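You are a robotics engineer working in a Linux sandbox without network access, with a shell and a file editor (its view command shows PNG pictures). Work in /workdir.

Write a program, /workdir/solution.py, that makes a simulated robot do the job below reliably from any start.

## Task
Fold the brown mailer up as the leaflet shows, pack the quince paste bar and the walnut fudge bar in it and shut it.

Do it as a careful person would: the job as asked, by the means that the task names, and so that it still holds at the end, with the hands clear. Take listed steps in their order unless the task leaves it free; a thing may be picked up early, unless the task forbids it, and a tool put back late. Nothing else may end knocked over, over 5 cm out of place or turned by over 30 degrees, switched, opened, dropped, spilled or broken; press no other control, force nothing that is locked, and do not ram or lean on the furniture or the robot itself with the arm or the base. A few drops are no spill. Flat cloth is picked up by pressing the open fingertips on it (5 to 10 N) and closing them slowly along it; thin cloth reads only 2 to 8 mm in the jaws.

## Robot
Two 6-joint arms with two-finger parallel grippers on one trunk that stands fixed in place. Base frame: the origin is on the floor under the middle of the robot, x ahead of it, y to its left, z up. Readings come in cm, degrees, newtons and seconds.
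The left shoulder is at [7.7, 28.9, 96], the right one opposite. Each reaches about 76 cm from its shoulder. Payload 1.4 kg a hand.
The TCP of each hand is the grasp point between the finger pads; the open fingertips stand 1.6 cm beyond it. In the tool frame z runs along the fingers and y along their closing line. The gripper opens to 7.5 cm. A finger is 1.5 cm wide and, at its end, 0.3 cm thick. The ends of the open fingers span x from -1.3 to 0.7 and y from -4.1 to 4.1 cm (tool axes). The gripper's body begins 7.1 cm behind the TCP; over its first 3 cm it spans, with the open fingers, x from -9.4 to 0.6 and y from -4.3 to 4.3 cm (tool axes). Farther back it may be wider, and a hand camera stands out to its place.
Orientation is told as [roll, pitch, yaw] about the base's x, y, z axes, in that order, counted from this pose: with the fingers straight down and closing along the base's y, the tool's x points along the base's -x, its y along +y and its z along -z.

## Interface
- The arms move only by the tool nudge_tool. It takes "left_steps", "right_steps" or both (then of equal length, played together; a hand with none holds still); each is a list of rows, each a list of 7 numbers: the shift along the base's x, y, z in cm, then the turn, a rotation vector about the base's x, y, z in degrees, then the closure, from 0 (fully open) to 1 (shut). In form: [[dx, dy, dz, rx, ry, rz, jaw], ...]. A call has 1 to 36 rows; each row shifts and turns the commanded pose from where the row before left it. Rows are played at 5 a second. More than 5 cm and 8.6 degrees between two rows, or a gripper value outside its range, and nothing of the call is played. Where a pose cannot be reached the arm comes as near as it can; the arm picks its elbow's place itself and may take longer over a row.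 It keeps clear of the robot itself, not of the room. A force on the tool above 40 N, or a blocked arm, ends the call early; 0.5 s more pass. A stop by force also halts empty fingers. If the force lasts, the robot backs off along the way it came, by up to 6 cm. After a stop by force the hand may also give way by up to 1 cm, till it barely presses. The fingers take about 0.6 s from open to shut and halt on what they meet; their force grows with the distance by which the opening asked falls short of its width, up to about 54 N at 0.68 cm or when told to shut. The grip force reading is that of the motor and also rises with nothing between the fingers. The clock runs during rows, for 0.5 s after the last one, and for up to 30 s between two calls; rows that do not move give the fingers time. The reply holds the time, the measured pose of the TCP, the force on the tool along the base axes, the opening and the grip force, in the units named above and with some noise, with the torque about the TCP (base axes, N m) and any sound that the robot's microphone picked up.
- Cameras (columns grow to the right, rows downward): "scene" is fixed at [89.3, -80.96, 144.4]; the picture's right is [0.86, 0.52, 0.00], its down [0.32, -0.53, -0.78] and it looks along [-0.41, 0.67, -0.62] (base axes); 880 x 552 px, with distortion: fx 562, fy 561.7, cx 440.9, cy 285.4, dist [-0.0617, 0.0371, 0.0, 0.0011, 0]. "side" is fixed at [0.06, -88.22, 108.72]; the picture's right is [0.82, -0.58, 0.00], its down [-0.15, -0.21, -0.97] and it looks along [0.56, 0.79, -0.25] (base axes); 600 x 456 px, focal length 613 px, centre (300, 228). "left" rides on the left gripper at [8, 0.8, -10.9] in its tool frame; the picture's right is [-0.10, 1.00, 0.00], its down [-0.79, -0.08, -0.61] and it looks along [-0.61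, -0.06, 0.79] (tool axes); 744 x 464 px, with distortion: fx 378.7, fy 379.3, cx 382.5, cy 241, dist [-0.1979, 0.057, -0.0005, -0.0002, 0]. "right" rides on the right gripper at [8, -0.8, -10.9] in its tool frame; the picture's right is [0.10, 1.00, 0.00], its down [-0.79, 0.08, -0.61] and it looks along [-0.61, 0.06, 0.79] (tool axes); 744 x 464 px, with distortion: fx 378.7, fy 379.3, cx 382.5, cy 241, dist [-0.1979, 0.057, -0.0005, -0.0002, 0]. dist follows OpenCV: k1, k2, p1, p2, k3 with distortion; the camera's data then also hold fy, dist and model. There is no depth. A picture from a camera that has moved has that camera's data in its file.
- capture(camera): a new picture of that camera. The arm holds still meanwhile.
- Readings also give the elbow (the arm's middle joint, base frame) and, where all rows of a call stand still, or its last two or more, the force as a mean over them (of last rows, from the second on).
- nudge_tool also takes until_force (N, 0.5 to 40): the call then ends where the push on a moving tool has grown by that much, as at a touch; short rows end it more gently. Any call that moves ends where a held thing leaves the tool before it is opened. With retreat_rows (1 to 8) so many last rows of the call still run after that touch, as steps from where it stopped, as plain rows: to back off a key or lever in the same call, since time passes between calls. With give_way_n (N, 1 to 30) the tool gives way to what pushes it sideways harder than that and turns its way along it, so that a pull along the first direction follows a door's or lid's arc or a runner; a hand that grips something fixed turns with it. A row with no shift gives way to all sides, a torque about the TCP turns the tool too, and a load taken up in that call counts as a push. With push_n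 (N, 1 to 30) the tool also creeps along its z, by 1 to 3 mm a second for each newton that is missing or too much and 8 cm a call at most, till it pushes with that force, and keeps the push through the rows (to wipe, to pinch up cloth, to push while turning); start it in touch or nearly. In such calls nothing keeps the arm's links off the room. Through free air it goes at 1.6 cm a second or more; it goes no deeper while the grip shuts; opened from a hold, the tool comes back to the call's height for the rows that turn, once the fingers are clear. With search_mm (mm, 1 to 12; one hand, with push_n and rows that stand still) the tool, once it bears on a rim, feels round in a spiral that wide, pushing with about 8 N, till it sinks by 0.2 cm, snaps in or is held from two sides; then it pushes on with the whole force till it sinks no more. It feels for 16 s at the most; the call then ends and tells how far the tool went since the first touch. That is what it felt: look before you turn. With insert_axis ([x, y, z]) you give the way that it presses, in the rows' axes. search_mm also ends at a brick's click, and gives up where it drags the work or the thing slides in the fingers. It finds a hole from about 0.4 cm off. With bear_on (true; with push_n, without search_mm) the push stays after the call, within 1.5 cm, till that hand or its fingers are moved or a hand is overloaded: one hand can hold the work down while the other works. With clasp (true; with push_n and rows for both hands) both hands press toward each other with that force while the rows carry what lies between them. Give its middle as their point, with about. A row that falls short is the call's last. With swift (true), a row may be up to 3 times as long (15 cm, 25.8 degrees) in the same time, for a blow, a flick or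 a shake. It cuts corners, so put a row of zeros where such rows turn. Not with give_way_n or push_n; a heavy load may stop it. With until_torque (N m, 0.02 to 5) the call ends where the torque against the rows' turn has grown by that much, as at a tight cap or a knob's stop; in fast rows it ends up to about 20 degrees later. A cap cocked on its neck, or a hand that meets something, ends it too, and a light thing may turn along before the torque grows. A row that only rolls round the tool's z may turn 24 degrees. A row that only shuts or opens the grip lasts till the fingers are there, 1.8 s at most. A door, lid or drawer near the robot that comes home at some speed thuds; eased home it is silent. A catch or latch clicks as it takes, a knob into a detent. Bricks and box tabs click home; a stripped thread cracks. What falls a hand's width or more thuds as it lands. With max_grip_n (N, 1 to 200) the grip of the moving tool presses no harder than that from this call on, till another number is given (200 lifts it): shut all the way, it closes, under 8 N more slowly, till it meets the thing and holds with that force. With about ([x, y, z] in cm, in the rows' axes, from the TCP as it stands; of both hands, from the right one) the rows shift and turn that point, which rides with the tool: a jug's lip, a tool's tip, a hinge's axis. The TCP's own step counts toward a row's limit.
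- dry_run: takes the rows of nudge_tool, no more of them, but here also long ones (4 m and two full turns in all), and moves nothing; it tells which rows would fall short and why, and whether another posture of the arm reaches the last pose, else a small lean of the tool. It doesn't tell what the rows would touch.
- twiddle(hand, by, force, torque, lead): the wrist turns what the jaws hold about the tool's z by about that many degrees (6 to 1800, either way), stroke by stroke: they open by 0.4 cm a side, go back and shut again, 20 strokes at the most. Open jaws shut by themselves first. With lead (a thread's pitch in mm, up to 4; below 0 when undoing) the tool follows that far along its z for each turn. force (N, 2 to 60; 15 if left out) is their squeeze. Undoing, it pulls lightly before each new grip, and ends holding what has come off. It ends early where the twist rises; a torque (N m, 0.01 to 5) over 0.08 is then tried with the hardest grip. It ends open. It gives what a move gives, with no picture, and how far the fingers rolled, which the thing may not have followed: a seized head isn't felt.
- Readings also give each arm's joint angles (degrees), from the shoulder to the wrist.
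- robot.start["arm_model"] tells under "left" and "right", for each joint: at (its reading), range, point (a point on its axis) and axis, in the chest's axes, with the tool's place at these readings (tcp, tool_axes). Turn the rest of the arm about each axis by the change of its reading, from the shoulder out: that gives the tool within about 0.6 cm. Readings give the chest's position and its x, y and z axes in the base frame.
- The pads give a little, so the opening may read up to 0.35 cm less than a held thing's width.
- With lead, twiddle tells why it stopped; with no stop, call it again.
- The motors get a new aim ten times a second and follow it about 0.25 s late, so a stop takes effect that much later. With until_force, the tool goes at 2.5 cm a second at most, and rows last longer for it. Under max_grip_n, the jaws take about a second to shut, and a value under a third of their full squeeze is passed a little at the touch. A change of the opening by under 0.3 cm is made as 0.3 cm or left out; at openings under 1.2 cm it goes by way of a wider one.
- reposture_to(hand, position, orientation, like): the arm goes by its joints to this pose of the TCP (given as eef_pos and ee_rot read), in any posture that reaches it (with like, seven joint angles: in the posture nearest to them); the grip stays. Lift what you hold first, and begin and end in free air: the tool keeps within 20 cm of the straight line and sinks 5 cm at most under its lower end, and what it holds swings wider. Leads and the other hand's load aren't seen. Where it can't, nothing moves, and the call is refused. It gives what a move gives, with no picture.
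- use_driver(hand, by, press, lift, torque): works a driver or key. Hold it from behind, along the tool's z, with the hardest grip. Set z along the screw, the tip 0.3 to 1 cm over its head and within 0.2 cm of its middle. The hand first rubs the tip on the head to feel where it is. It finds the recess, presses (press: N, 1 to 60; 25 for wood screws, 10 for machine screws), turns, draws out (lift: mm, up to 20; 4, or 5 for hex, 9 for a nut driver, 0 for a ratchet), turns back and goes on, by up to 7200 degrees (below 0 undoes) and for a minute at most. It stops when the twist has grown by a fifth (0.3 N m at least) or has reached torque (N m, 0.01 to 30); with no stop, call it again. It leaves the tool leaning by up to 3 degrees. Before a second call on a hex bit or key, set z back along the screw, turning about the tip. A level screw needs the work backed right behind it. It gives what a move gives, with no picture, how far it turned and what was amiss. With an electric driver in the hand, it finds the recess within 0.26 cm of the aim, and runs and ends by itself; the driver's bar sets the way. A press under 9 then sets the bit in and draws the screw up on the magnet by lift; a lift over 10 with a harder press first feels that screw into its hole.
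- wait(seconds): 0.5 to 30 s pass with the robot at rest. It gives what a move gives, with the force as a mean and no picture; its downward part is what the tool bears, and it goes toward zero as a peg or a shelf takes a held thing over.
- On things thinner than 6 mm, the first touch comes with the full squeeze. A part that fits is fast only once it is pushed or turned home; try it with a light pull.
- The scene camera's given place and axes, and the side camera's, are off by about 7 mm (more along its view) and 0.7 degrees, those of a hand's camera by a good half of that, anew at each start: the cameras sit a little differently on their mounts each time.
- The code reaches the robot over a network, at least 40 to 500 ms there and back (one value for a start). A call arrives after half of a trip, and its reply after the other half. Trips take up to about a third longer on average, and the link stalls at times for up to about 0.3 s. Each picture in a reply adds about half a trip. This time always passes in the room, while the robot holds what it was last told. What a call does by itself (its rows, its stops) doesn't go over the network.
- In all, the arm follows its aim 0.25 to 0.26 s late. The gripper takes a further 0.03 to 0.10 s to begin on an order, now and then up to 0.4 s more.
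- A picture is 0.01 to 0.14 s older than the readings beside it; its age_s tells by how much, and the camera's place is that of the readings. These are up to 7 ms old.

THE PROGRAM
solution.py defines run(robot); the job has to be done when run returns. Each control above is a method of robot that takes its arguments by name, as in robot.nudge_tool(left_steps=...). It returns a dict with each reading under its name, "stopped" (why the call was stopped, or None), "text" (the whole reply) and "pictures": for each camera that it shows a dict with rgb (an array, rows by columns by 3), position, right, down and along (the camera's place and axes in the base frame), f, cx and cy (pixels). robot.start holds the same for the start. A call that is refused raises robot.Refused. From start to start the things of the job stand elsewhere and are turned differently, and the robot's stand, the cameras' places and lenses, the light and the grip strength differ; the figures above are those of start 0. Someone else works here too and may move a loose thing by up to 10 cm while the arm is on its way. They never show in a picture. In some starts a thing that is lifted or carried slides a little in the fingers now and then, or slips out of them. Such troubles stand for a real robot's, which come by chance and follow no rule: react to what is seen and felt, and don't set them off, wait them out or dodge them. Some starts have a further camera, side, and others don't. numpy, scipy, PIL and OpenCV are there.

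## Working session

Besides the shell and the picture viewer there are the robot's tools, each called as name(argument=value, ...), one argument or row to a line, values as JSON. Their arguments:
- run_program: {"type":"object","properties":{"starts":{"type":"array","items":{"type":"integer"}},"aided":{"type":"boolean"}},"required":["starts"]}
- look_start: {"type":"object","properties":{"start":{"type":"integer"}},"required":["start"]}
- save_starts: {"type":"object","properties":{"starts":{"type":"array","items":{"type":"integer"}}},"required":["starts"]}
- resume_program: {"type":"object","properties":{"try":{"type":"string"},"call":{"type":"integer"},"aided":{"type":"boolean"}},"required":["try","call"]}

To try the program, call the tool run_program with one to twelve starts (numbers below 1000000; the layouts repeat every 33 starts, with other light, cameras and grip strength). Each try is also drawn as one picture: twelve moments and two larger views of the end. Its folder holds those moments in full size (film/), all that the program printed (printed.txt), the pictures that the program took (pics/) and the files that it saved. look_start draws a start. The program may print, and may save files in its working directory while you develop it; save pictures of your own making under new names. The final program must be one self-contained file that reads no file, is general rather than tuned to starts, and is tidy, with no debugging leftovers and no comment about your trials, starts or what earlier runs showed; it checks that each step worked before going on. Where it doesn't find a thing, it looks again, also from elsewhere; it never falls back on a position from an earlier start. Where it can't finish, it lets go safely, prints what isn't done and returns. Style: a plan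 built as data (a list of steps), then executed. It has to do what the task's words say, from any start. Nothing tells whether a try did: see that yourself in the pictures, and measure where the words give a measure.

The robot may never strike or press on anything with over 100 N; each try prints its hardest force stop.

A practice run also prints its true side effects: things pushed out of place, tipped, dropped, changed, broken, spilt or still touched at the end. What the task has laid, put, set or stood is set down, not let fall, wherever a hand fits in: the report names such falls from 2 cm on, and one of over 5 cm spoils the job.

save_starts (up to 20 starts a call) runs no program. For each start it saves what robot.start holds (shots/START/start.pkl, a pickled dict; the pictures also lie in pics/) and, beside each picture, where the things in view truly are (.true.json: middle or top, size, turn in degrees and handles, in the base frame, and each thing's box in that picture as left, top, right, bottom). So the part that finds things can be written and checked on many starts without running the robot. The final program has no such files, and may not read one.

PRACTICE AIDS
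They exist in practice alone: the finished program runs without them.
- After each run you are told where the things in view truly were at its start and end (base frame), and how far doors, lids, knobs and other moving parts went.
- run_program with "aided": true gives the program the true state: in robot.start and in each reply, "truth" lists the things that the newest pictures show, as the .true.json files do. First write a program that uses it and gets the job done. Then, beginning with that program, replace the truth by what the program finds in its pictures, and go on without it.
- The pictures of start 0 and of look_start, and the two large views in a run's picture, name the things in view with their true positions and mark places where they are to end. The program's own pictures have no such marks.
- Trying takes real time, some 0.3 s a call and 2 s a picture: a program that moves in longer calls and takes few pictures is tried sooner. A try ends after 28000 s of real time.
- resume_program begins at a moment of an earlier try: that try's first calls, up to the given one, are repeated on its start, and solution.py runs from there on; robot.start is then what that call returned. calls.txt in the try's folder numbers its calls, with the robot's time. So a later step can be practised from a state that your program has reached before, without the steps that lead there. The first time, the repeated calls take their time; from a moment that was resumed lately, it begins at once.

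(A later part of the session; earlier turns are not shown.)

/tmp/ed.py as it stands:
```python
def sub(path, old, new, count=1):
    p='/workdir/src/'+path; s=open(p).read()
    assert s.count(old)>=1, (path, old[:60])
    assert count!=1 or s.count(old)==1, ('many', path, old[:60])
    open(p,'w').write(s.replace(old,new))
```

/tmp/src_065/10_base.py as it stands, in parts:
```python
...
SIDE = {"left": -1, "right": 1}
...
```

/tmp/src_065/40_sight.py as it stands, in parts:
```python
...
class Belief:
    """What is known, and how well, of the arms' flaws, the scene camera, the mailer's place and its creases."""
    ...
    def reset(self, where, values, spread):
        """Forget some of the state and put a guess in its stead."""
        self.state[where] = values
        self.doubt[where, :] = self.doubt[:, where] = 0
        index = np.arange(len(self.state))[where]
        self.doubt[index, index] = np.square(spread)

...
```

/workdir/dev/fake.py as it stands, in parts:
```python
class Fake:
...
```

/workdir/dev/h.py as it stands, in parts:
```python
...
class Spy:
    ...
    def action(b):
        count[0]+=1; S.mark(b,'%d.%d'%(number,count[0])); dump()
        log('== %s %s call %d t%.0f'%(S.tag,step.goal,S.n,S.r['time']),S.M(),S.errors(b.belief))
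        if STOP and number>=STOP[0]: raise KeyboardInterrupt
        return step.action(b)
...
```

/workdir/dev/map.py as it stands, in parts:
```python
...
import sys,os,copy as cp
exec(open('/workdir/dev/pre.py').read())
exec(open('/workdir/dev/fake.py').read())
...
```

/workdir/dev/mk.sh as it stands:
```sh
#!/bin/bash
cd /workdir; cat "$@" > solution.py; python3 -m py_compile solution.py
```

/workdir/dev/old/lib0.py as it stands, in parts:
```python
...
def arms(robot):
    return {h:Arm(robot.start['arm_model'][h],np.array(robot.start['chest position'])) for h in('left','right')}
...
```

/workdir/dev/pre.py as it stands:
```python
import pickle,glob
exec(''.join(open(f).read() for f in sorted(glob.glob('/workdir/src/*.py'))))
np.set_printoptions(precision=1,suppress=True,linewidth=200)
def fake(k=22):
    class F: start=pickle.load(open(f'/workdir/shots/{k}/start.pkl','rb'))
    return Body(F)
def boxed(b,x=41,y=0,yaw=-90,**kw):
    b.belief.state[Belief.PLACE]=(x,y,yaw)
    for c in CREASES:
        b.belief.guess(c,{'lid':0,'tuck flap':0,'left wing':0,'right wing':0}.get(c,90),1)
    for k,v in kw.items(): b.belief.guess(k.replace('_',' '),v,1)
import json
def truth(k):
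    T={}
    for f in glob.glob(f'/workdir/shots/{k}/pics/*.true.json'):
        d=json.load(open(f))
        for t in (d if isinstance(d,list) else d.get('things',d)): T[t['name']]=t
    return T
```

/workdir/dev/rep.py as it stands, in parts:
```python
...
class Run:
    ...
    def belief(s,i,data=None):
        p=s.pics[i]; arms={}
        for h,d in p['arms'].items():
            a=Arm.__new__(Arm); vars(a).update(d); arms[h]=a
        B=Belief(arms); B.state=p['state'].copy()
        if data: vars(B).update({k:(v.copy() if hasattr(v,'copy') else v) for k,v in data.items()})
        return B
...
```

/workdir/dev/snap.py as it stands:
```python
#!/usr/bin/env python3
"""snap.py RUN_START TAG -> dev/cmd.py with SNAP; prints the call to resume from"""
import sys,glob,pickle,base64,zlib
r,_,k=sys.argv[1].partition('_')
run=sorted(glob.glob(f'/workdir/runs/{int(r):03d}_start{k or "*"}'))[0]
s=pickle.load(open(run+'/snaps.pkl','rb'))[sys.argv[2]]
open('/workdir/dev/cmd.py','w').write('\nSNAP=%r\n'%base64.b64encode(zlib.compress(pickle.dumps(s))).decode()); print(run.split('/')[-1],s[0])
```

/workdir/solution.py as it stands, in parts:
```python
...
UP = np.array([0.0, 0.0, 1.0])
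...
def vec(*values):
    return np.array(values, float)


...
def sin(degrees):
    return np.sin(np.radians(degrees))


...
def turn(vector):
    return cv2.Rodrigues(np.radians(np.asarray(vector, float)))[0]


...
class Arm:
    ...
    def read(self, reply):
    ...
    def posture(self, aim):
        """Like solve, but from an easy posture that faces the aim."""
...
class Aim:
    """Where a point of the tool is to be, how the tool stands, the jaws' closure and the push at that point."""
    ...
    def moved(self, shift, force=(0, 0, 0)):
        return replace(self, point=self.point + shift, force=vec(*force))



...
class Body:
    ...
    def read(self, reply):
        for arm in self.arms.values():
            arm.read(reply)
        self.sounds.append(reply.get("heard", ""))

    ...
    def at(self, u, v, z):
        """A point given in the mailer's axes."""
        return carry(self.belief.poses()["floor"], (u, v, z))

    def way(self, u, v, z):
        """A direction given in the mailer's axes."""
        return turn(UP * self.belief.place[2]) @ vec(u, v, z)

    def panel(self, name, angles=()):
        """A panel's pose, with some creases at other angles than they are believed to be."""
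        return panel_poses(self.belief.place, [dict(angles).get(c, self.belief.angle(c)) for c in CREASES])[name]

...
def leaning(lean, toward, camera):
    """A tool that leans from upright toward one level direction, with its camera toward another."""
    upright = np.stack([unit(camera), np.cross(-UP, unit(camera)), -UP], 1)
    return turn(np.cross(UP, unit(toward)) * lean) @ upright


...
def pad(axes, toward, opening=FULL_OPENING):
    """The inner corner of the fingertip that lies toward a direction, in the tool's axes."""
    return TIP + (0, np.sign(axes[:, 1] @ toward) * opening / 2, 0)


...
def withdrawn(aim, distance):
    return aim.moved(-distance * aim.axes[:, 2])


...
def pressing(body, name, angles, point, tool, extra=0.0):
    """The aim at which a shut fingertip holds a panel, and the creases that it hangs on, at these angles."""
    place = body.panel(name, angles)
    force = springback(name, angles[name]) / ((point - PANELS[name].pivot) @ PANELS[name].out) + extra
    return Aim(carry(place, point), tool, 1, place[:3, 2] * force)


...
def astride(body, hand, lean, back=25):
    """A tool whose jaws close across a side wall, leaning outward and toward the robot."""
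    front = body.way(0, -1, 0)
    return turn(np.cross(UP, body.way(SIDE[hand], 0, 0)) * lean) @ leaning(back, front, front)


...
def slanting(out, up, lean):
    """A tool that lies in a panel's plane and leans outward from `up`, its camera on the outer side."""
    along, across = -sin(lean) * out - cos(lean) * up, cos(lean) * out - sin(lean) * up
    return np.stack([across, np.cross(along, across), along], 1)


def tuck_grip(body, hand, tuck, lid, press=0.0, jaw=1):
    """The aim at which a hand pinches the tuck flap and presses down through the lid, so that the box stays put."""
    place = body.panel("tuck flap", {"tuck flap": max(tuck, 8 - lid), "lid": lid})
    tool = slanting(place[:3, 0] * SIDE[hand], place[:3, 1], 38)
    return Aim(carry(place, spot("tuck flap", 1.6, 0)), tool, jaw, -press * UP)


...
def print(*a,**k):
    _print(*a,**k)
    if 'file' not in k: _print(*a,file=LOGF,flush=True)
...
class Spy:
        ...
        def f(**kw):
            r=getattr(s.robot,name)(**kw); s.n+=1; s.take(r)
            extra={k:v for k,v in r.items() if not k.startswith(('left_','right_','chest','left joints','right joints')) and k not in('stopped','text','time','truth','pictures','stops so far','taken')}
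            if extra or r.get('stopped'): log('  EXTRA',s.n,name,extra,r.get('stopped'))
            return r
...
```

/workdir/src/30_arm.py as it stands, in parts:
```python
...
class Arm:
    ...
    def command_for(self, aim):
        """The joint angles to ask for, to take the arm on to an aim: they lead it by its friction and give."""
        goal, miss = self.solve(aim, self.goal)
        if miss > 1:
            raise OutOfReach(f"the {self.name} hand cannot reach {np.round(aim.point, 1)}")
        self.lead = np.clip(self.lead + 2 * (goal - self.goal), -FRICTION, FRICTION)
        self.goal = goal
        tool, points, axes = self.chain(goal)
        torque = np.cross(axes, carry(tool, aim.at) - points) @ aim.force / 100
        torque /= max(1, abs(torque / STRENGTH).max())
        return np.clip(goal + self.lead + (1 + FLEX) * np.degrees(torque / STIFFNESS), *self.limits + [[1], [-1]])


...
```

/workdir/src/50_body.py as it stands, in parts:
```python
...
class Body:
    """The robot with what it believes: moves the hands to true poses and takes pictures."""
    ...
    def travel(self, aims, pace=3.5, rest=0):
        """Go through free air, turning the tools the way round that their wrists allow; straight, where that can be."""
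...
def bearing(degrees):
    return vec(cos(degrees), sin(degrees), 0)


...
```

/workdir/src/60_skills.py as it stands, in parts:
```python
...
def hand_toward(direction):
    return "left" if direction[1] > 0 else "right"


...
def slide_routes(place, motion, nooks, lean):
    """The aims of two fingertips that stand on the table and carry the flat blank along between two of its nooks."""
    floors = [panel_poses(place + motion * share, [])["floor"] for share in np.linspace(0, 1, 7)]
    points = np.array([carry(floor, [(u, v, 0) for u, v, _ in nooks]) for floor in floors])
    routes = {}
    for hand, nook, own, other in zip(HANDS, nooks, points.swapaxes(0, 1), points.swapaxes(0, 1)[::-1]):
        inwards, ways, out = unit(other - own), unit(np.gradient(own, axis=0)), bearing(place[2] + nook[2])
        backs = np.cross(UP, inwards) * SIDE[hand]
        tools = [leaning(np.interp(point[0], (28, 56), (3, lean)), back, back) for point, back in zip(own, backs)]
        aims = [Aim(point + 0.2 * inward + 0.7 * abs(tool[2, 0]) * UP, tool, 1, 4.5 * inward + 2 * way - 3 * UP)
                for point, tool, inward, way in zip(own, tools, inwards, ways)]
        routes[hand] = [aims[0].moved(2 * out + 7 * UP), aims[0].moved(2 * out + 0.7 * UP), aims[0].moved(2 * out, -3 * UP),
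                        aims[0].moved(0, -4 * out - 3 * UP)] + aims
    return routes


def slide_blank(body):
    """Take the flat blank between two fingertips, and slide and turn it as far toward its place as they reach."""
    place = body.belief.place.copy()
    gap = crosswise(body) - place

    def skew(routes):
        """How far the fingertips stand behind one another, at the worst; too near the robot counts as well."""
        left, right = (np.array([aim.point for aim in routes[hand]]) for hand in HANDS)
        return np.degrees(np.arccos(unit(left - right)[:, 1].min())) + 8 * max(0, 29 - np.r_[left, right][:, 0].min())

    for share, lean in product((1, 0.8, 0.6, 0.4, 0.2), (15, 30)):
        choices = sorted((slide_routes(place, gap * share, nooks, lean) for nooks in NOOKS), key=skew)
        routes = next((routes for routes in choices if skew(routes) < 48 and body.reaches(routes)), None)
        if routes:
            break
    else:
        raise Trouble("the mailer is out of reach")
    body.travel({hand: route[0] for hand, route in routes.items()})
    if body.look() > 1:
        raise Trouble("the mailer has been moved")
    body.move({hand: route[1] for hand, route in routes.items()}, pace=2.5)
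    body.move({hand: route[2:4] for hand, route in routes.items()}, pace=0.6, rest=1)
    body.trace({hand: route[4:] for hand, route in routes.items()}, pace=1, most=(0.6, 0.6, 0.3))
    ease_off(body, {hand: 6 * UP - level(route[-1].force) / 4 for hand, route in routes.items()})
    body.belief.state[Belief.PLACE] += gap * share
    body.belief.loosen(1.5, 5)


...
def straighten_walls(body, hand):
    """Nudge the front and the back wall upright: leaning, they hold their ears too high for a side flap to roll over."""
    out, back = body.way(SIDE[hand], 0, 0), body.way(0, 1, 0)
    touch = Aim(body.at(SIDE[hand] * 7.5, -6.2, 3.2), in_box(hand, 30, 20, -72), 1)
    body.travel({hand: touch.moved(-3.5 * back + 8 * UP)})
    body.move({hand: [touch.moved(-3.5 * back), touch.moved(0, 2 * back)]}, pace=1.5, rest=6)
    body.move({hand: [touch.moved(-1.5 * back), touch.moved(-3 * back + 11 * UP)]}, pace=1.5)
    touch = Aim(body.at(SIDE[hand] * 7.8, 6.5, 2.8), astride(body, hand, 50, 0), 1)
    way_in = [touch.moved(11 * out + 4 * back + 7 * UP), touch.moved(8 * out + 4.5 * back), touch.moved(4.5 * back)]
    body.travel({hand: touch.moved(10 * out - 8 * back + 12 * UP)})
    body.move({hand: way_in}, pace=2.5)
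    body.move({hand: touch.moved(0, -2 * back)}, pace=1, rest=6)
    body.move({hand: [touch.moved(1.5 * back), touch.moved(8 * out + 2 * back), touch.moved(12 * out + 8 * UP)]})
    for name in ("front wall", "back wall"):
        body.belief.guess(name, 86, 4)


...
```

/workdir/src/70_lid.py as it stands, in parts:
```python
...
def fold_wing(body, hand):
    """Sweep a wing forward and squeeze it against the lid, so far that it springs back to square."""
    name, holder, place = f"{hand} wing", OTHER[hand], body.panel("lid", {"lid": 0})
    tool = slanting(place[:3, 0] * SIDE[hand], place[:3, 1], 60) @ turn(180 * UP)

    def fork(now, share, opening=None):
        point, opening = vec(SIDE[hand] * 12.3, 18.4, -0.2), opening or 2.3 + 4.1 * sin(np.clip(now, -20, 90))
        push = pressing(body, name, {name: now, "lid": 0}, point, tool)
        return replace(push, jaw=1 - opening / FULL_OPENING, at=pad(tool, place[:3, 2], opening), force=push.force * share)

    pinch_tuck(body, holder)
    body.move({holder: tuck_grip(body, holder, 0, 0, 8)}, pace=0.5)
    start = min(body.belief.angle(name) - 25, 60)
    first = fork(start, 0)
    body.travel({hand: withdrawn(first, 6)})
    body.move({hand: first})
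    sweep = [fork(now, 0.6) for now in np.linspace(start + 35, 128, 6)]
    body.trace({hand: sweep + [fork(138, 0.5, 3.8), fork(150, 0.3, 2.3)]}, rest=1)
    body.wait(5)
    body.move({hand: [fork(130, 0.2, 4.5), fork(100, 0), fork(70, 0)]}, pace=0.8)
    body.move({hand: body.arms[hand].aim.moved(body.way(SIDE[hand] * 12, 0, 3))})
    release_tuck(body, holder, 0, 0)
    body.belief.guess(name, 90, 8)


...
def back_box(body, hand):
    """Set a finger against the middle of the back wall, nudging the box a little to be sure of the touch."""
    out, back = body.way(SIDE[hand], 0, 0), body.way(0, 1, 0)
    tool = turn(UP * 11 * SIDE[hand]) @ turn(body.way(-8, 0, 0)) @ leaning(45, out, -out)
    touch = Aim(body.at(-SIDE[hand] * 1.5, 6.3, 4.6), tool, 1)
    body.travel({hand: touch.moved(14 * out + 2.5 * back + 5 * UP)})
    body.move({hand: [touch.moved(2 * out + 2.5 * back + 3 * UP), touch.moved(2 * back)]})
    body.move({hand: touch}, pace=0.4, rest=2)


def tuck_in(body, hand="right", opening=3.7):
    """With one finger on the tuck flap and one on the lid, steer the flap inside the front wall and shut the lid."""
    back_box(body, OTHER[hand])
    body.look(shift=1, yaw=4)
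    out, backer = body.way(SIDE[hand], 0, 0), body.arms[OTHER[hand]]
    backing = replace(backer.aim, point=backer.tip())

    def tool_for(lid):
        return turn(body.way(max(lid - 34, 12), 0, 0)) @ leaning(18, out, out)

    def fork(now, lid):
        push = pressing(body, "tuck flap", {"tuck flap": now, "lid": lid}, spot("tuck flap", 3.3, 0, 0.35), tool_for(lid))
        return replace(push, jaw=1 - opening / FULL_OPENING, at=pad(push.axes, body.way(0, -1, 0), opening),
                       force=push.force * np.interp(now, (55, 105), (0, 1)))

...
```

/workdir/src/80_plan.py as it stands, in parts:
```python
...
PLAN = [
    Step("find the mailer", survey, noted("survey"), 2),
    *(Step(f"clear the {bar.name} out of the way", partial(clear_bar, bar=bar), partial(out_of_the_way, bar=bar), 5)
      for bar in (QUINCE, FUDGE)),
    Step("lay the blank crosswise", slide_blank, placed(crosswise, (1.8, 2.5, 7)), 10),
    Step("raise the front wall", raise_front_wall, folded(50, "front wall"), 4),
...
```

```bash
cd /workdir; for n in 1344 1702 1721 1756 1758; do sed -n ${n}p solution.py | cut -c1-130; done; python3 - <<'E'
exec(open('dev/pre.py').read())
b=fake(); print(b.arms['left'].limits)
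def t(name,hand,f):
    o=[]
    for d in product((-1,1),repeat=3):
        boxed(b,41+2*d[0],2.8*d[1],-90+6*d[2],lid=(16 if 'back' in name else 0),tuck_flap=15)
        a=b.arms[hand]; j,m=a.posture(f()); o.append('%.0f'%(abs(j-a.limits).min()-2 if m<.05 else -14*m)+'J%d'%(abs(j-a.limits).min(0).argmin()+1))
    print(name,*o)
h='right'
def st(o,k,u):
    return lambda:Aim(b.at(7.8,6.5,2.8),astride(b,h,50,0),1).moved(b.way(o,k,u))
for a in ((11,4,7),(12,0,8),(12,2,4),(11,3,4),(10,-8,12)): t('st%s'%(a,),h,st(*a))
for a in ((7,16,0,0),(7,0,0,0),(6,10,0,0),(5,12,-4,-2),(5,12,-6,0),(6,12,-6,-3)): t('rel%s'%(a,),h,lambda:withdrawn(tuck_grip(b,h,0,0),a[0]).moved(b.way(*a[1:])))
def fw(w,*s):
    place=b.panel('lid',{'lid':0}); tool=slanting(place[:3,0],place[:3,1],60)@turn(180*UP)
    push=pressing(b,'right wing',{'right wing':-25,'lid':0},vec(12.3,18.4,-.2),tool)
    return withdrawn(replace(push,at=pad(tool,place[:3,2],2.3+4.1*sin(-20))),w).moved(b.way(*s))
for a in ((6,0,0,0),(0,0,0,0),(3,0,0,0),(0,4,0,0),(0,4,0,-2)): t('wing%s'%(a,),h,lambda:fw(*a))
h='left'
def bb(*s):
    out=b.way(-1,0,0); tool=turn(UP*-11)@turn(b.way(-8,0,0))@leaning(45,out,-out)
    return Aim(b.at(1.5,6.3,4.6),tool,1).moved(b.way(-s[0],s[1],s[2]))
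for a in ((14,2.5,5),(2,2.5,3),(2,2,0),(0,0,0),(14,2.5,1),(14,1.5,2),(8,2.5,1)): t('back%s'%(a,),h,lambda:bb(*a))
E
```

```text
    body.move({hand: way_in}, pace=2.5)
    body.move({hand: [clear, clear.moved(body.way(SIDE[hand] * 16, 0, 0))]})
    body.travel({hand: withdrawn(first, 6)})
    body.travel({hand: touch.moved(14 * out + 2.5 * back + 5 * UP)})
    body.move({hand: touch}, pace=0.4, rest=2)
[[-148.  -88.    2.  -88.    2. -118.]
 [ 173.  118.  175.   88.  178.  118.]]
st(11, 4, 7) 30J4 -1J4 36J5 10J4 22J4 -8J4 33J4 -5J4
st(12, 0, 8) 33J4 8J4 36J5 19J4 27J4 -2J4 36J5 4J4
st(12, 2, 4) 36J4 9J4 36J5 20J4 29J4 -4J4 36J5 -1J4
st(11, 3, 4) 36J5 7J4 36J5 19J4 29J4 -5J4 36J5 -3J4
st(10, -8, 12) 36J5 18J4 37J5 29J4 35J4 12J4 37J5 23J4
rel(7, 16, 0, 0) 20J4 7J4 28J4 14J4 19J4 1J4 26J4 8J4
rel(7, 0, 0, 0) 37J4 26J4 39J4 28J4 32J4 20J4 34J4 21J4
rel(6, 10, 0, 0) 31J4 18J4 36J4 24J4 28J4 12J4 33J4 17J4
rel(5, 12, -4, -2) 37J4 25J4 44J4 32J4 36J4 22J4 42J4 28J4
rel(5, 12, -6, 0) 33J4 22J4 40J4 29J4 32J4 19J4 39J4 25J4
rel(6, 12, -6, -3) 38J4 26J4 45J4 33J4 37J4 23J4 43J4 30J4
wing(6, 0, 0, 0) 27J5 5J4 23J6 19J4 26J5 -13J4 22J6 9J4
wing(0, 0, 0, 0) 24J6 24J4 7J6 26J5 23J6 14J4 8J6 26J5
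wing(3, 0, 0, 0) 26J5 14J4 15J6 26J5 26J5 4J4 15J6 19J4
wing(0, 4, 0, 0) 26J5 13J4 19J6 27J5 26J5 2J4 18J6 17J4
wing(0, 4, 0, -2) 26J5 15J4 19J6 27J5 26J5 5J4 18J6 20J4
back(14, 2.5, 5) 3J4 26J6 -9J4 22J4 -31J4 21J4 -48J4 13J4
back(2, 2.5, 3) 18J4 6J6 16J4 15J6 -4J4 8J6 -2J4 17J6
back(2, 2, 0) 20J6 5J6 22J4 15J6 -3J4 7J6 -1J4 16J6
back(0, 0, 0) 16J6 1J6 25J6 10J6 13J4 3J6 15J4 12J6
back(14, 2.5, 1) 9J4 26J6 2J4 28J4 -4J4 27J6 -6J4 19J4
back(14, 1.5, 2) 11J4 26J6 5J4 29J4 -3J4 27J6 -4J4 20J4
back(8, 2.5, 1) 16J4 16J6 11J4 26J6 -3J4 17J6 -3J4 26J4
```

```bash
cd /workdir; python3 - <<'E'
exec(open('/tmp/ed.py').read())
sub('30_arm.py','if miss > 1:','if miss > 1.5:')
sub('60_skills.py','''for point, back in zip(own, backs)]
''','''for point, back in zip(own, backs)]
        if own[:, 0].min() < 28:        # the camera is turned aside, where it has no room toward the robot
            tools = [leaning(30, bearing(-90 * SIDE[hand]), bearing(-90 * SIDE[hand]))] * len(own)
''')
sub('60_skills.py','''    def skew(routes):''','''    def skew(routes):''')
sub('60_skills.py','8 * max(0, 29 - np.r_[left, right][:, 0].min())','8 * max(0, near - np.r_[left, right][:, 0].min())')
sub('60_skills.py','for share, lean in product((1, 0.8, 0.6, 0.4, 0.2), (15, 30)):','for near, share, lean in product((29, 24), (1, 0.8, 0.6, 0.4, 0.2), (15, 30)):')
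sub('60_skills.py','touch.moved(11 * out + 4 * back + 7 * UP)','touch.moved(11 * out + 3 * back + 5 * UP)')
sub('70_lid.py','clear.moved(body.way(SIDE[hand] * 16, 0, 0))','clear.moved(body.way(SIDE[hand] * 15, -4, 0))')
sub('70_lid.py','''    first = fork(start, 0)
    body.travel({hand: withdrawn(first, 6)})''','''    first = fork(start, 0)
    body.travel({hand: withdrawn(first, 4.5)})''')
sub('70_lid.py','touch.moved(14 * out + 2.5 * back + 5 * UP)','touch.moved(14 * out + 2 * back + 2 * UP)')
sub('70_lid.py','touch.moved(2 * out + 2.5 * back + 3 * UP)','touch.moved(3 * out + 2.2 * back + UP)')
sub('70_lid.py','''def tuck_in(body, hand="right", opening=3.7):
    """With one finger on the tuck flap and one on the lid, steer the flap inside the front wall and shut the lid."""
''','''def tuck_in(body, opening=3.7):
    """With one finger on the tuck flap and one on the lid, steer the flap inside the front wall and shut the lid."""
    hand = hand_toward(body.way(0, -1, 0))
''')
E
dev/go.sh; python3 dev/map.py 10 14 18; python3 - <<'E'
exec(open('/workdir/dev/pre.py').read())
exec(open('/workdir/dev/fake.py').read())
F=Fake(24); b=Body(F); rs=np.random.RandomState(0); st=PLAN[3]; from collections import Counter; C=Counter()
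for n in range(60):
    p=[rs.uniform(33,46),rs.uniform(-15,15),rs.uniform(-180,180)] if n else [38,5.7,155]
    b.belief.reset(Belief.PLACE,p,1); b.depth=np.clip(p[0]-3,38,43)
    for k in range(10):
        if st.check(b): break
        try: st.action(b)
        except Trouble as e: k='fail'; print(np.round(p),b.belief.place.round(),e); break
    C[k]+=1
print(C)
E
```

```text
10 fold and lock the right side wall 1/16 cf:16[--+]
    straighten_walls:1346rJ3=31 press_wall:1436rJ6=6 press_wall:1437rJ6=8 press_wall:1438rJ6=8 straighten_walls:1346rJ4=14 straighten_walls:1346r=8 straighten_walls:1348rJ4=5 straighten_walls:1347r=4 straighten_walls:1348r=3
14 fold the left wing 2/16 cf:16[++- ++-]
    fold_wing:1726lJ6=7 fold_wing:1728lJ6=7 fold_wing:1729lJ4=46 fold_wing:1723lJ4=20 fold_wing:1724lJ4=10
18 shut the lid 0/16 
    
Counter({1: 35, 2: 18, 3: 7})
```

```bash
cd /workdir && ls && wc -l src/*.py && cat dev/go.sh
```

```text
__pycache__
dev
pics
runs
shots
solution.py
src
start0
view
   93 src/10_base.py
   93 src/20_mailer.py
  154 src/30_arm.py
  351 src/40_sight.py
  205 src/50_body.py
   48 src/55_looking.py
  528 src/60_skills.py
  203 src/65_bars.py
  120 src/70_lid.py
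   92 src/80_plan.py
 1887 total
#!/bin/bash
# go.sh [RUN TAG] : build the shadow version of solution.py (dev/x.py is appended)
cd /workdir
if [ -z "$1" ]; then echo > dev/cmd.py; else python3 dev/snap.py $1 $2 || exit; fi
touch dev/x.py; dev/mk.sh src/*.py dev/h.py dev/cmd.py dev/x.py
```

```bash
cd /workdir && cat src/10_base.py src/20_mailer.py src/30_arm.py
```

```text
"""Fold the brown mailer, pack the two bars in it and shut it.

Lengths are in cm, angles in degrees, forces in N. The mailer's own axes are u (to its right), v (toward its lid)
and z (up from the table). A filter fits a hinged model of the mailer to its outline in the pictures and learns
the errors of the arms and cameras along with it. PLAN, at the end, lists the steps and the check on each.
"""
import re
from contextlib import suppress
from copy import copy
from dataclasses import dataclass, field, replace
from functools import partial
from itertools import product
from typing import Callable

import cv2
import numpy as np
from scipy.ndimage import map_coordinates
from scipy.spatial.transform import Rotation

TABLE = 74.0
HANDS = ("left", "right")
SIDE = {"left": -1, "right": 1}
OTHER = {"left": "right", "right": "left"}
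UP = np.array([0.0, 0.0, 1.0])


class Trouble(Exception):
    """A step did not go as it should."""


class OutOfReach(Trouble):
    """A move was not begun, because a hand cannot follow it."""


# ---------------------------------------------------------------- geometry

def vec(*values):
    return np.array(values, float)


def unit(vector):
    return vector / (np.linalg.norm(vector, axis=-1, keepdims=True) + 1e-12)


def sin(degrees):
    return np.sin(np.radians(degrees))


def cos(degrees):
    return np.cos(np.radians(degrees))


def turn(vector):
    return cv2.Rodrigues(np.radians(np.asarray(vector, float)))[0]


def turn_between(first, second):
    return Rotation.from_matrix(second @ first.T).as_rotvec(degrees=True)


def pose(position, axes):
    matrix = np.eye(4)
    matrix[:3, :3], matrix[:3, 3] = axes, position
    return matrix


def swing(pivot, vector):
    """The motion that turns about a point."""
    axes = turn(vector)
    return pose(pivot - axes @ pivot, axes)


def shifted(error):
    """The motion by a shift and a turn, given as six numbers."""
    return pose(error[:3], turn(error[3:6]))


def carry(matrix, points):
    return np.asarray(points, float) @ matrix[:3, :3].T + matrix[:3, 3]


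def squared(axes):
    left, _, right = np.linalg.svd(np.asarray(axes, float))
    return left @ right


def wrap(degrees):
    return (degrees + 180) % 360 - 180


def fill(mask, pixels):
    cv2.fillPoly(mask, [np.round(pixels * 4).astype(np.int32)], 1, shift=2)


# ---------------------------------------------------------------- the mailer

BOARD = 0.3
CREASE_STIFFNESS = 0.028        # N cm per degree, for each cm of crease


def both_halves(half):
    return half + [(-u, v) for u, v in reversed(half)]


@dataclass
class Panel:
    """A piece of the flat blank, hinged to its parent along u or v; `out` points away from the hinge."""
    parent: str
    hinge: float
    out: tuple
    corners: list

    def __post_init__(self):
        self.out = vec(*self.out, 0)
        self.axis = np.cross(self.out, UP)
        self.pivot = self.out * self.hinge + UP * BOARD / 2
        corners = np.array([(u, v, BOARD / 2) for u, v in self.corners])
        if np.cross(corners, np.roll(corners, -1, 0))[:, 2].sum() < 0:
            corners = corners[::-1]
        outward = corners @ self.out
        self.reach = outward.max() - self.hinge
        self.stiffness = CREASE_STIFFNESS * np.ptp(corners[outward < outward.min() + 0.01] @ self.axis)
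        rim, along = [], []
        for a, b in zip(corners, np.roll(corners, -1, 0)):
            count = max(1, round(np.linalg.norm(b - a) / 0.45))
            rim += [a + (b - a) * (i + 0.5) / count for i in range(count)]
            along += [unit(b - a)] * count
        self.rim, self.along = np.array(rim), np.array(along)
        self.shape = np.zeros((600, 600), np.uint8)
        fill(self.shape, 10 * corners[:, :2] + 300)

    def hides(self, eyes, points):
        """Whether the panel lies between eyes and points, both given as if the blank lay flat."""
        near, far = eyes[..., 2:] - BOARD / 2, points[..., 2:] - BOARD / 2
        crossing = points + (eyes - points) * far / (far - near)
        column, row = np.moveaxis(np.clip(10 * crossing[..., :2] + 300, 0, 599).astype(int), -1, 0)
        return ((near * far < 0) & (abs(far) > 0.2))[..., 0] & (self.shape[row, column] > 0)


def blank():
    panels = {
        "floor": Panel(None, 0, (0, 1), both_halves([(9.32, -5.65), (9.32, 5.65)])),
        "front wall": Panel("floor", 5.65, (0, -1), both_halves(
            [(0.3, -10.75), (0.85, -11.15), (1.07, -11.78), (9, -11.78), (9, -5.65)])),
        "back wall": Panel("floor", 5.65, (0, 1), both_halves([(9, 5.65), (9, 11.76)])),
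        "lid": Panel("back wall", 11.76, (0, 1), both_halves([(8.22, 11.76), (8.22, 22.7)])),
        "tuck flap": Panel("lid", 22.7, (0, 1), both_halves(
            [(7.72, 22.7), (7.72, 26.2), (7.44, 27.2), (6.7, 27.93), (5.72, 28.22)])),
    }
    ear = [(9, 5.97), (13.9, 5.97), (14.2, 6.25), (14.2, 10.03), (11.75, 11.39), (9, 11.59)]
    inner = [(16.1, 5.39), (22, 5.1), (22, 4.05), (22.27, 3.85), (22.27, 2.1), (22, 1.9)]
    wing = [(8.22, 12), (9.4, 12.36), (10.6, 13.1), (12.05, 14.72), (13.38, 16.75), (13.38, 20.3), (8.22, 22.1)]
    for side, s in SIDE.items():
        for name, parent, hinge, corners in (
                ("front ear", "front wall", 9, [(u, -v) for u, v in ear]),
                ("back ear", "back wall", 9, ear),
                ("outer wall", "floor", 9.32, [(9.32, -5.8), (15.42, -5.8), (15.42, 5.8), (9.32, 5.8)]),
                ("wall top", f"{side} outer wall", 15.42, [(15.42, -5.42), (16.1, -5.4), (16.1, 5.4), (15.42, 5.42)]),
                ("inner wall", f"{side} wall top", 16.1, inner + [(u, -v) for u, v in reversed(inner)]),
                ("wing", "lid", 8.22, wing)):
            panels[f"{side} {name}"] = Panel(parent, hinge, (s, 0), [(s * u, v) for u, v in corners])
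    return panels


PANELS = blank()
CREASES = list(PANELS)[1:]


def panel_poses(place, angles):
    """Where each panel is carried to, for the mailer at (x, y, yaw) with these crease angles."""
    poses = {"floor": pose((place[0], place[1], TABLE), turn(UP * place[2]))}
    for name, angle in zip(CREASES, angles):
        panel = PANELS[name]
        poses[name] = poses[panel.parent] @ swing(panel.pivot, panel.axis * angle)
    return poses


def hangs_on(name):
    """The creases between the floor and this panel."""
    return [] if name == "floor" else [name] + hangs_on(PANELS[name].parent)


def is_card(point):
    """Whether a point of the flat blank's plane lies on the blank or close by it."""
    return any(cv2.pointPolygonTest(panel.rim[:, :2].astype(np.float32), tuple(point[:2]), True) > -0.8
               for panel in PANELS.values())

# ---------------------------------------------------------------- the arms

TIP = vec(0, 0, 1.6)
CAMERA = vec(8, 0, -10.9)
FULL_OPENING = 7.5
FINGERS_DOWN = np.diag([-1.0, 1.0, -1.0])
JOINTS = [0, 1, 3, 4, 5, 6]
STIFFNESS = vec(80, 80, 80, 10, 10, 10)             # N m per radian
STRENGTH = vec(11.5, 11.5, 11.5, 2.8, 2.8, 2.8)     # N m
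FLEX = 0.07                                         # the links' share in a joint's give, which its reading misses
FRICTION = vec(0.25, 0.6, 0.55, 0.5, 0.35, 0.3)     # degrees by which a joint trails its command
BALL = unit(np.array(list(product((-1, 0, 1), repeat=3)), float))
# An arm's flaws: joint offsets, its foot's shift and turn, its camera's shift and turn.
FLAW_SPREAD = vec(1.5, 1.5, 1.5, 3, 3, 3, 1, 0.7, 0.5, 0.4, 0.4, 0.4, 0.3, 0.3, 0.3, 0.4, 0.4, 0.4)


def block(xs, ys, zs):
    return np.array(list(product(xs, ys, zs)), float)


def hand_parts(opening):
    """The fingers, the gripper's body, the wrist and the camera, each given by its corners in the tool's axes."""
    blade = [(0.7, 0, 1.6), (0.7, 0.3, 1.6), (-0.7, 0, 1.6), (-0.7, 0.3, 1.6), (-4.5, 0, -2), (-4.5, 1.2, -2)]
    finger = np.vstack([blade, block((0.9, -9), (0, 2.5), (-4.7, -6.5))]) + (0, opening / 2, 0)
    return [finger, finger * (1, -1, 1), block((0.9, -9.4), (-4.5, 4.5), (-6, -9)),
            block((-1.3, -7.3), (-3, 3), (-9, -24)), block((-1, 10), (-1.8, 1.8), (-9.5, -13.5))]


class Arm:
    """One arm: its kinematics, its last readings and its last command."""

    def __init__(self, name, start):
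        model, chest = start["arm_model"][name], np.array(start["chest position"])
        self.name = name
        self.zero = np.array(model["at"])[JOINTS]
        self.limits = np.array(model["range"])[JOINTS].T
        self.points = np.array(model["point"])[JOINTS] + chest
        self.axes = unit(np.array(model["axis"])[JOINTS])
        self.tool = pose(np.array(model["tcp"]) + chest, squared(np.array(model["tool_axes"]).T))
        self.flaws, self.asked = np.zeros(len(FLAW_SPREAD)), np.array(start[f"{name}_joint angles"])[JOINTS]
        self.read(start)
        self.jaw = round(1 - self.opening / FULL_OPENING, 2)
        self.command, self.asked = self.reading, self.joints
        self.aim_here()

    def read(self, reply):
        tilt = Rotation.from_euler("xyz", reply[f"{self.name}_ee_rot"], degrees=True).as_matrix()
        joints = np.array(reply[f"{self.name}_joint angles"])[JOINTS]
        self.joints = joints - FLEX * (self.asked - joints)
        self.flex = self.chain(self.joints)[0] @ np.linalg.inv(self.chain(joints)[0])
        self.reading = self.flex @ pose(reply[f"{self.name}_eef_pos"], tilt @ FINGERS_DOWN)
        self.opening = reply[f"{self.name}_width"]
        self.force = np.array(reply[f"{self.name}_ft_force"])

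    def aim_here(self):
        self.goal, self.lead = self.joints, np.zeros(6)
        self.aim = Aim(self.tip(), self.true_pose()[:3, :3], self.jaw)

    def chain(self, joints):
        """The tool's pose, and a point on each joint's axis with that axis."""
        motion, points, axes = np.eye(4), [], []
        for point, axis, angle in zip(self.points, self.axes, joints - self.zero):
            points.append(motion[:3, :3] @ point + motion[:3, 3])
            axes.append(motion[:3, :3] @ axis)
            motion = motion @ swing(point, axis * angle)
        return motion @ self.tool, np.array(points), np.array(axes)

    def foot(self, flaws):
        return pose(flaws[6:9], np.eye(3)) @ swing(self.points[0], flaws[9:12])

    def correction(self, joints, flaws):
        """The motion from where the tool is read to where it is."""
        return self.foot(flaws) @ self.chain(joints + flaws[:6])[0] @ np.linalg.inv(self.chain(joints)[0])

    def true_pose(self):
        return self.correction(self.joints, self.flaws) @ self.reading

    def tip(self, at=TIP):
        return carry(self.true_pose(), at)

    def parts(self, whole):
        """Points on the hand's convex parts and, for the whole arm, on its links."""
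        shares, tool = np.linspace(0, 1, 6)[:, None, None, None], self.true_pose()
        parts = [carry(tool, (part[:, None] * shares + part * (1 - shares)).reshape(-1, 3))
                 for part in hand_parts(self.opening)]
        points = self.chain(self.joints + self.flaws[:6])[1]
        links = [(np.linspace(a, b, 4)[:, None] + 4.8 * BALL).reshape(-1, 3) for a, b in zip(points[:4], points[1:])]
        return parts + links if whole else parts[:3]

    def solve(self, aim, joints):
        """The joint readings that bring the tool truly to an aim, and by how far they miss it.

        Where the joints do not allow it all, the tool's point is kept rather than its stance: 1 cm counts as 14 degrees.
        """
        target, (low, high) = np.linalg.inv(self.foot(self.flaws)) @ aim.pose(), self.limits + [[2], [-2]]
        for _ in range(40):
            tool, points, axes = self.chain(joints + self.flaws[:6])
            here = carry(tool, aim.at)
            gap = np.r_[carry(target, aim.at) - here, turn_between(tool[:3, :3], target[:3, :3]) / 14]
            slope = np.vstack([np.radians(np.cross(axes, here - points).T), axes.T / 14])
            slope *= np.where(gap @ slope > 0, joints < high, joints > low)
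            step = np.linalg.solve(slope.T @ slope + 1e-4 * np.eye(6), gap @ slope)
            if abs(step).max() < 0.01:
                break
            joints = np.clip(joints + step * min(1, 20 / abs(step).max()), low, high)
        return joints, np.linalg.norm(gap)

    def posture(self, aim):
        """Like solve, but from an easy posture that faces the aim."""
        x, y, _ = carry(aim.pose(), (0, 0, -18)) - self.points[0]
        easy = vec(self.zero[0], 15, 85, 50, 90, 0)
        now = self.chain(easy)[0][:3, 3] - self.points[0]
        easy[0] += self.axes[0, 2] * np.degrees(np.arctan2(y, x) - np.arctan2(now[1], now[0]))
        for share in (1 / 3, 2 / 3, 1):
            tool = self.chain(easy + self.flaws[:6])[0]
            easy, miss = self.solve(Aim(carry(tool, TIP), tool[:3, :3], 0).toward(aim, share), easy)
        return easy, miss

    def command_for(self, aim):
        """The joint angles to ask for, to take the arm on to an aim: they lead it by its friction and give."""
        goal, miss = self.solve(aim, self.goal)
        if miss > 1.5:
            raise OutOfReach(f"the {self.name} hand cannot reach {np.round(aim.point, 1)}")
        self.lead = np.clip(self.lead + 2 * (goal - self.goal), -FRICTION, FRICTION)
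        self.goal = goal
        tool, points, axes = self.chain(goal)
        torque = np.cross(axes, carry(tool, aim.at) - points) @ aim.force / 100
        torque /= max(1, abs(torque / STRENGTH).max())
        return np.clip(goal + self.lead + (1 + FLEX) * np.degrees(torque / STIFFNESS), *self.limits + [[1], [-1]])


@dataclass
class Aim:
    """Where a point of the tool is to be, how the tool stands, the jaws' closure and the push at that point."""
    point: np.ndarray
    axes: np.ndarray
    jaw: float
    force: np.ndarray = field(default_factory=lambda: np.zeros(3))
    at: np.ndarray = field(default_factory=TIP.copy)

    def pose(self):
        return pose(self.point - self.axes @ self.at, self.axes)

    def toward(self, other, share):
        def mix(a, b):
            return a + (b - a) * share
        return Aim(mix(carry(self.pose(), other.at), other.point),
                   turn(turn_between(self.axes, other.axes) * share) @ self.axes,
                   mix(self.jaw, other.jaw), mix(self.force, other.force), other.at)

    def moved(self, shift, force=(0, 0, 0)):
        return replace(self, point=self.point + shift, force=vec(*force))
```

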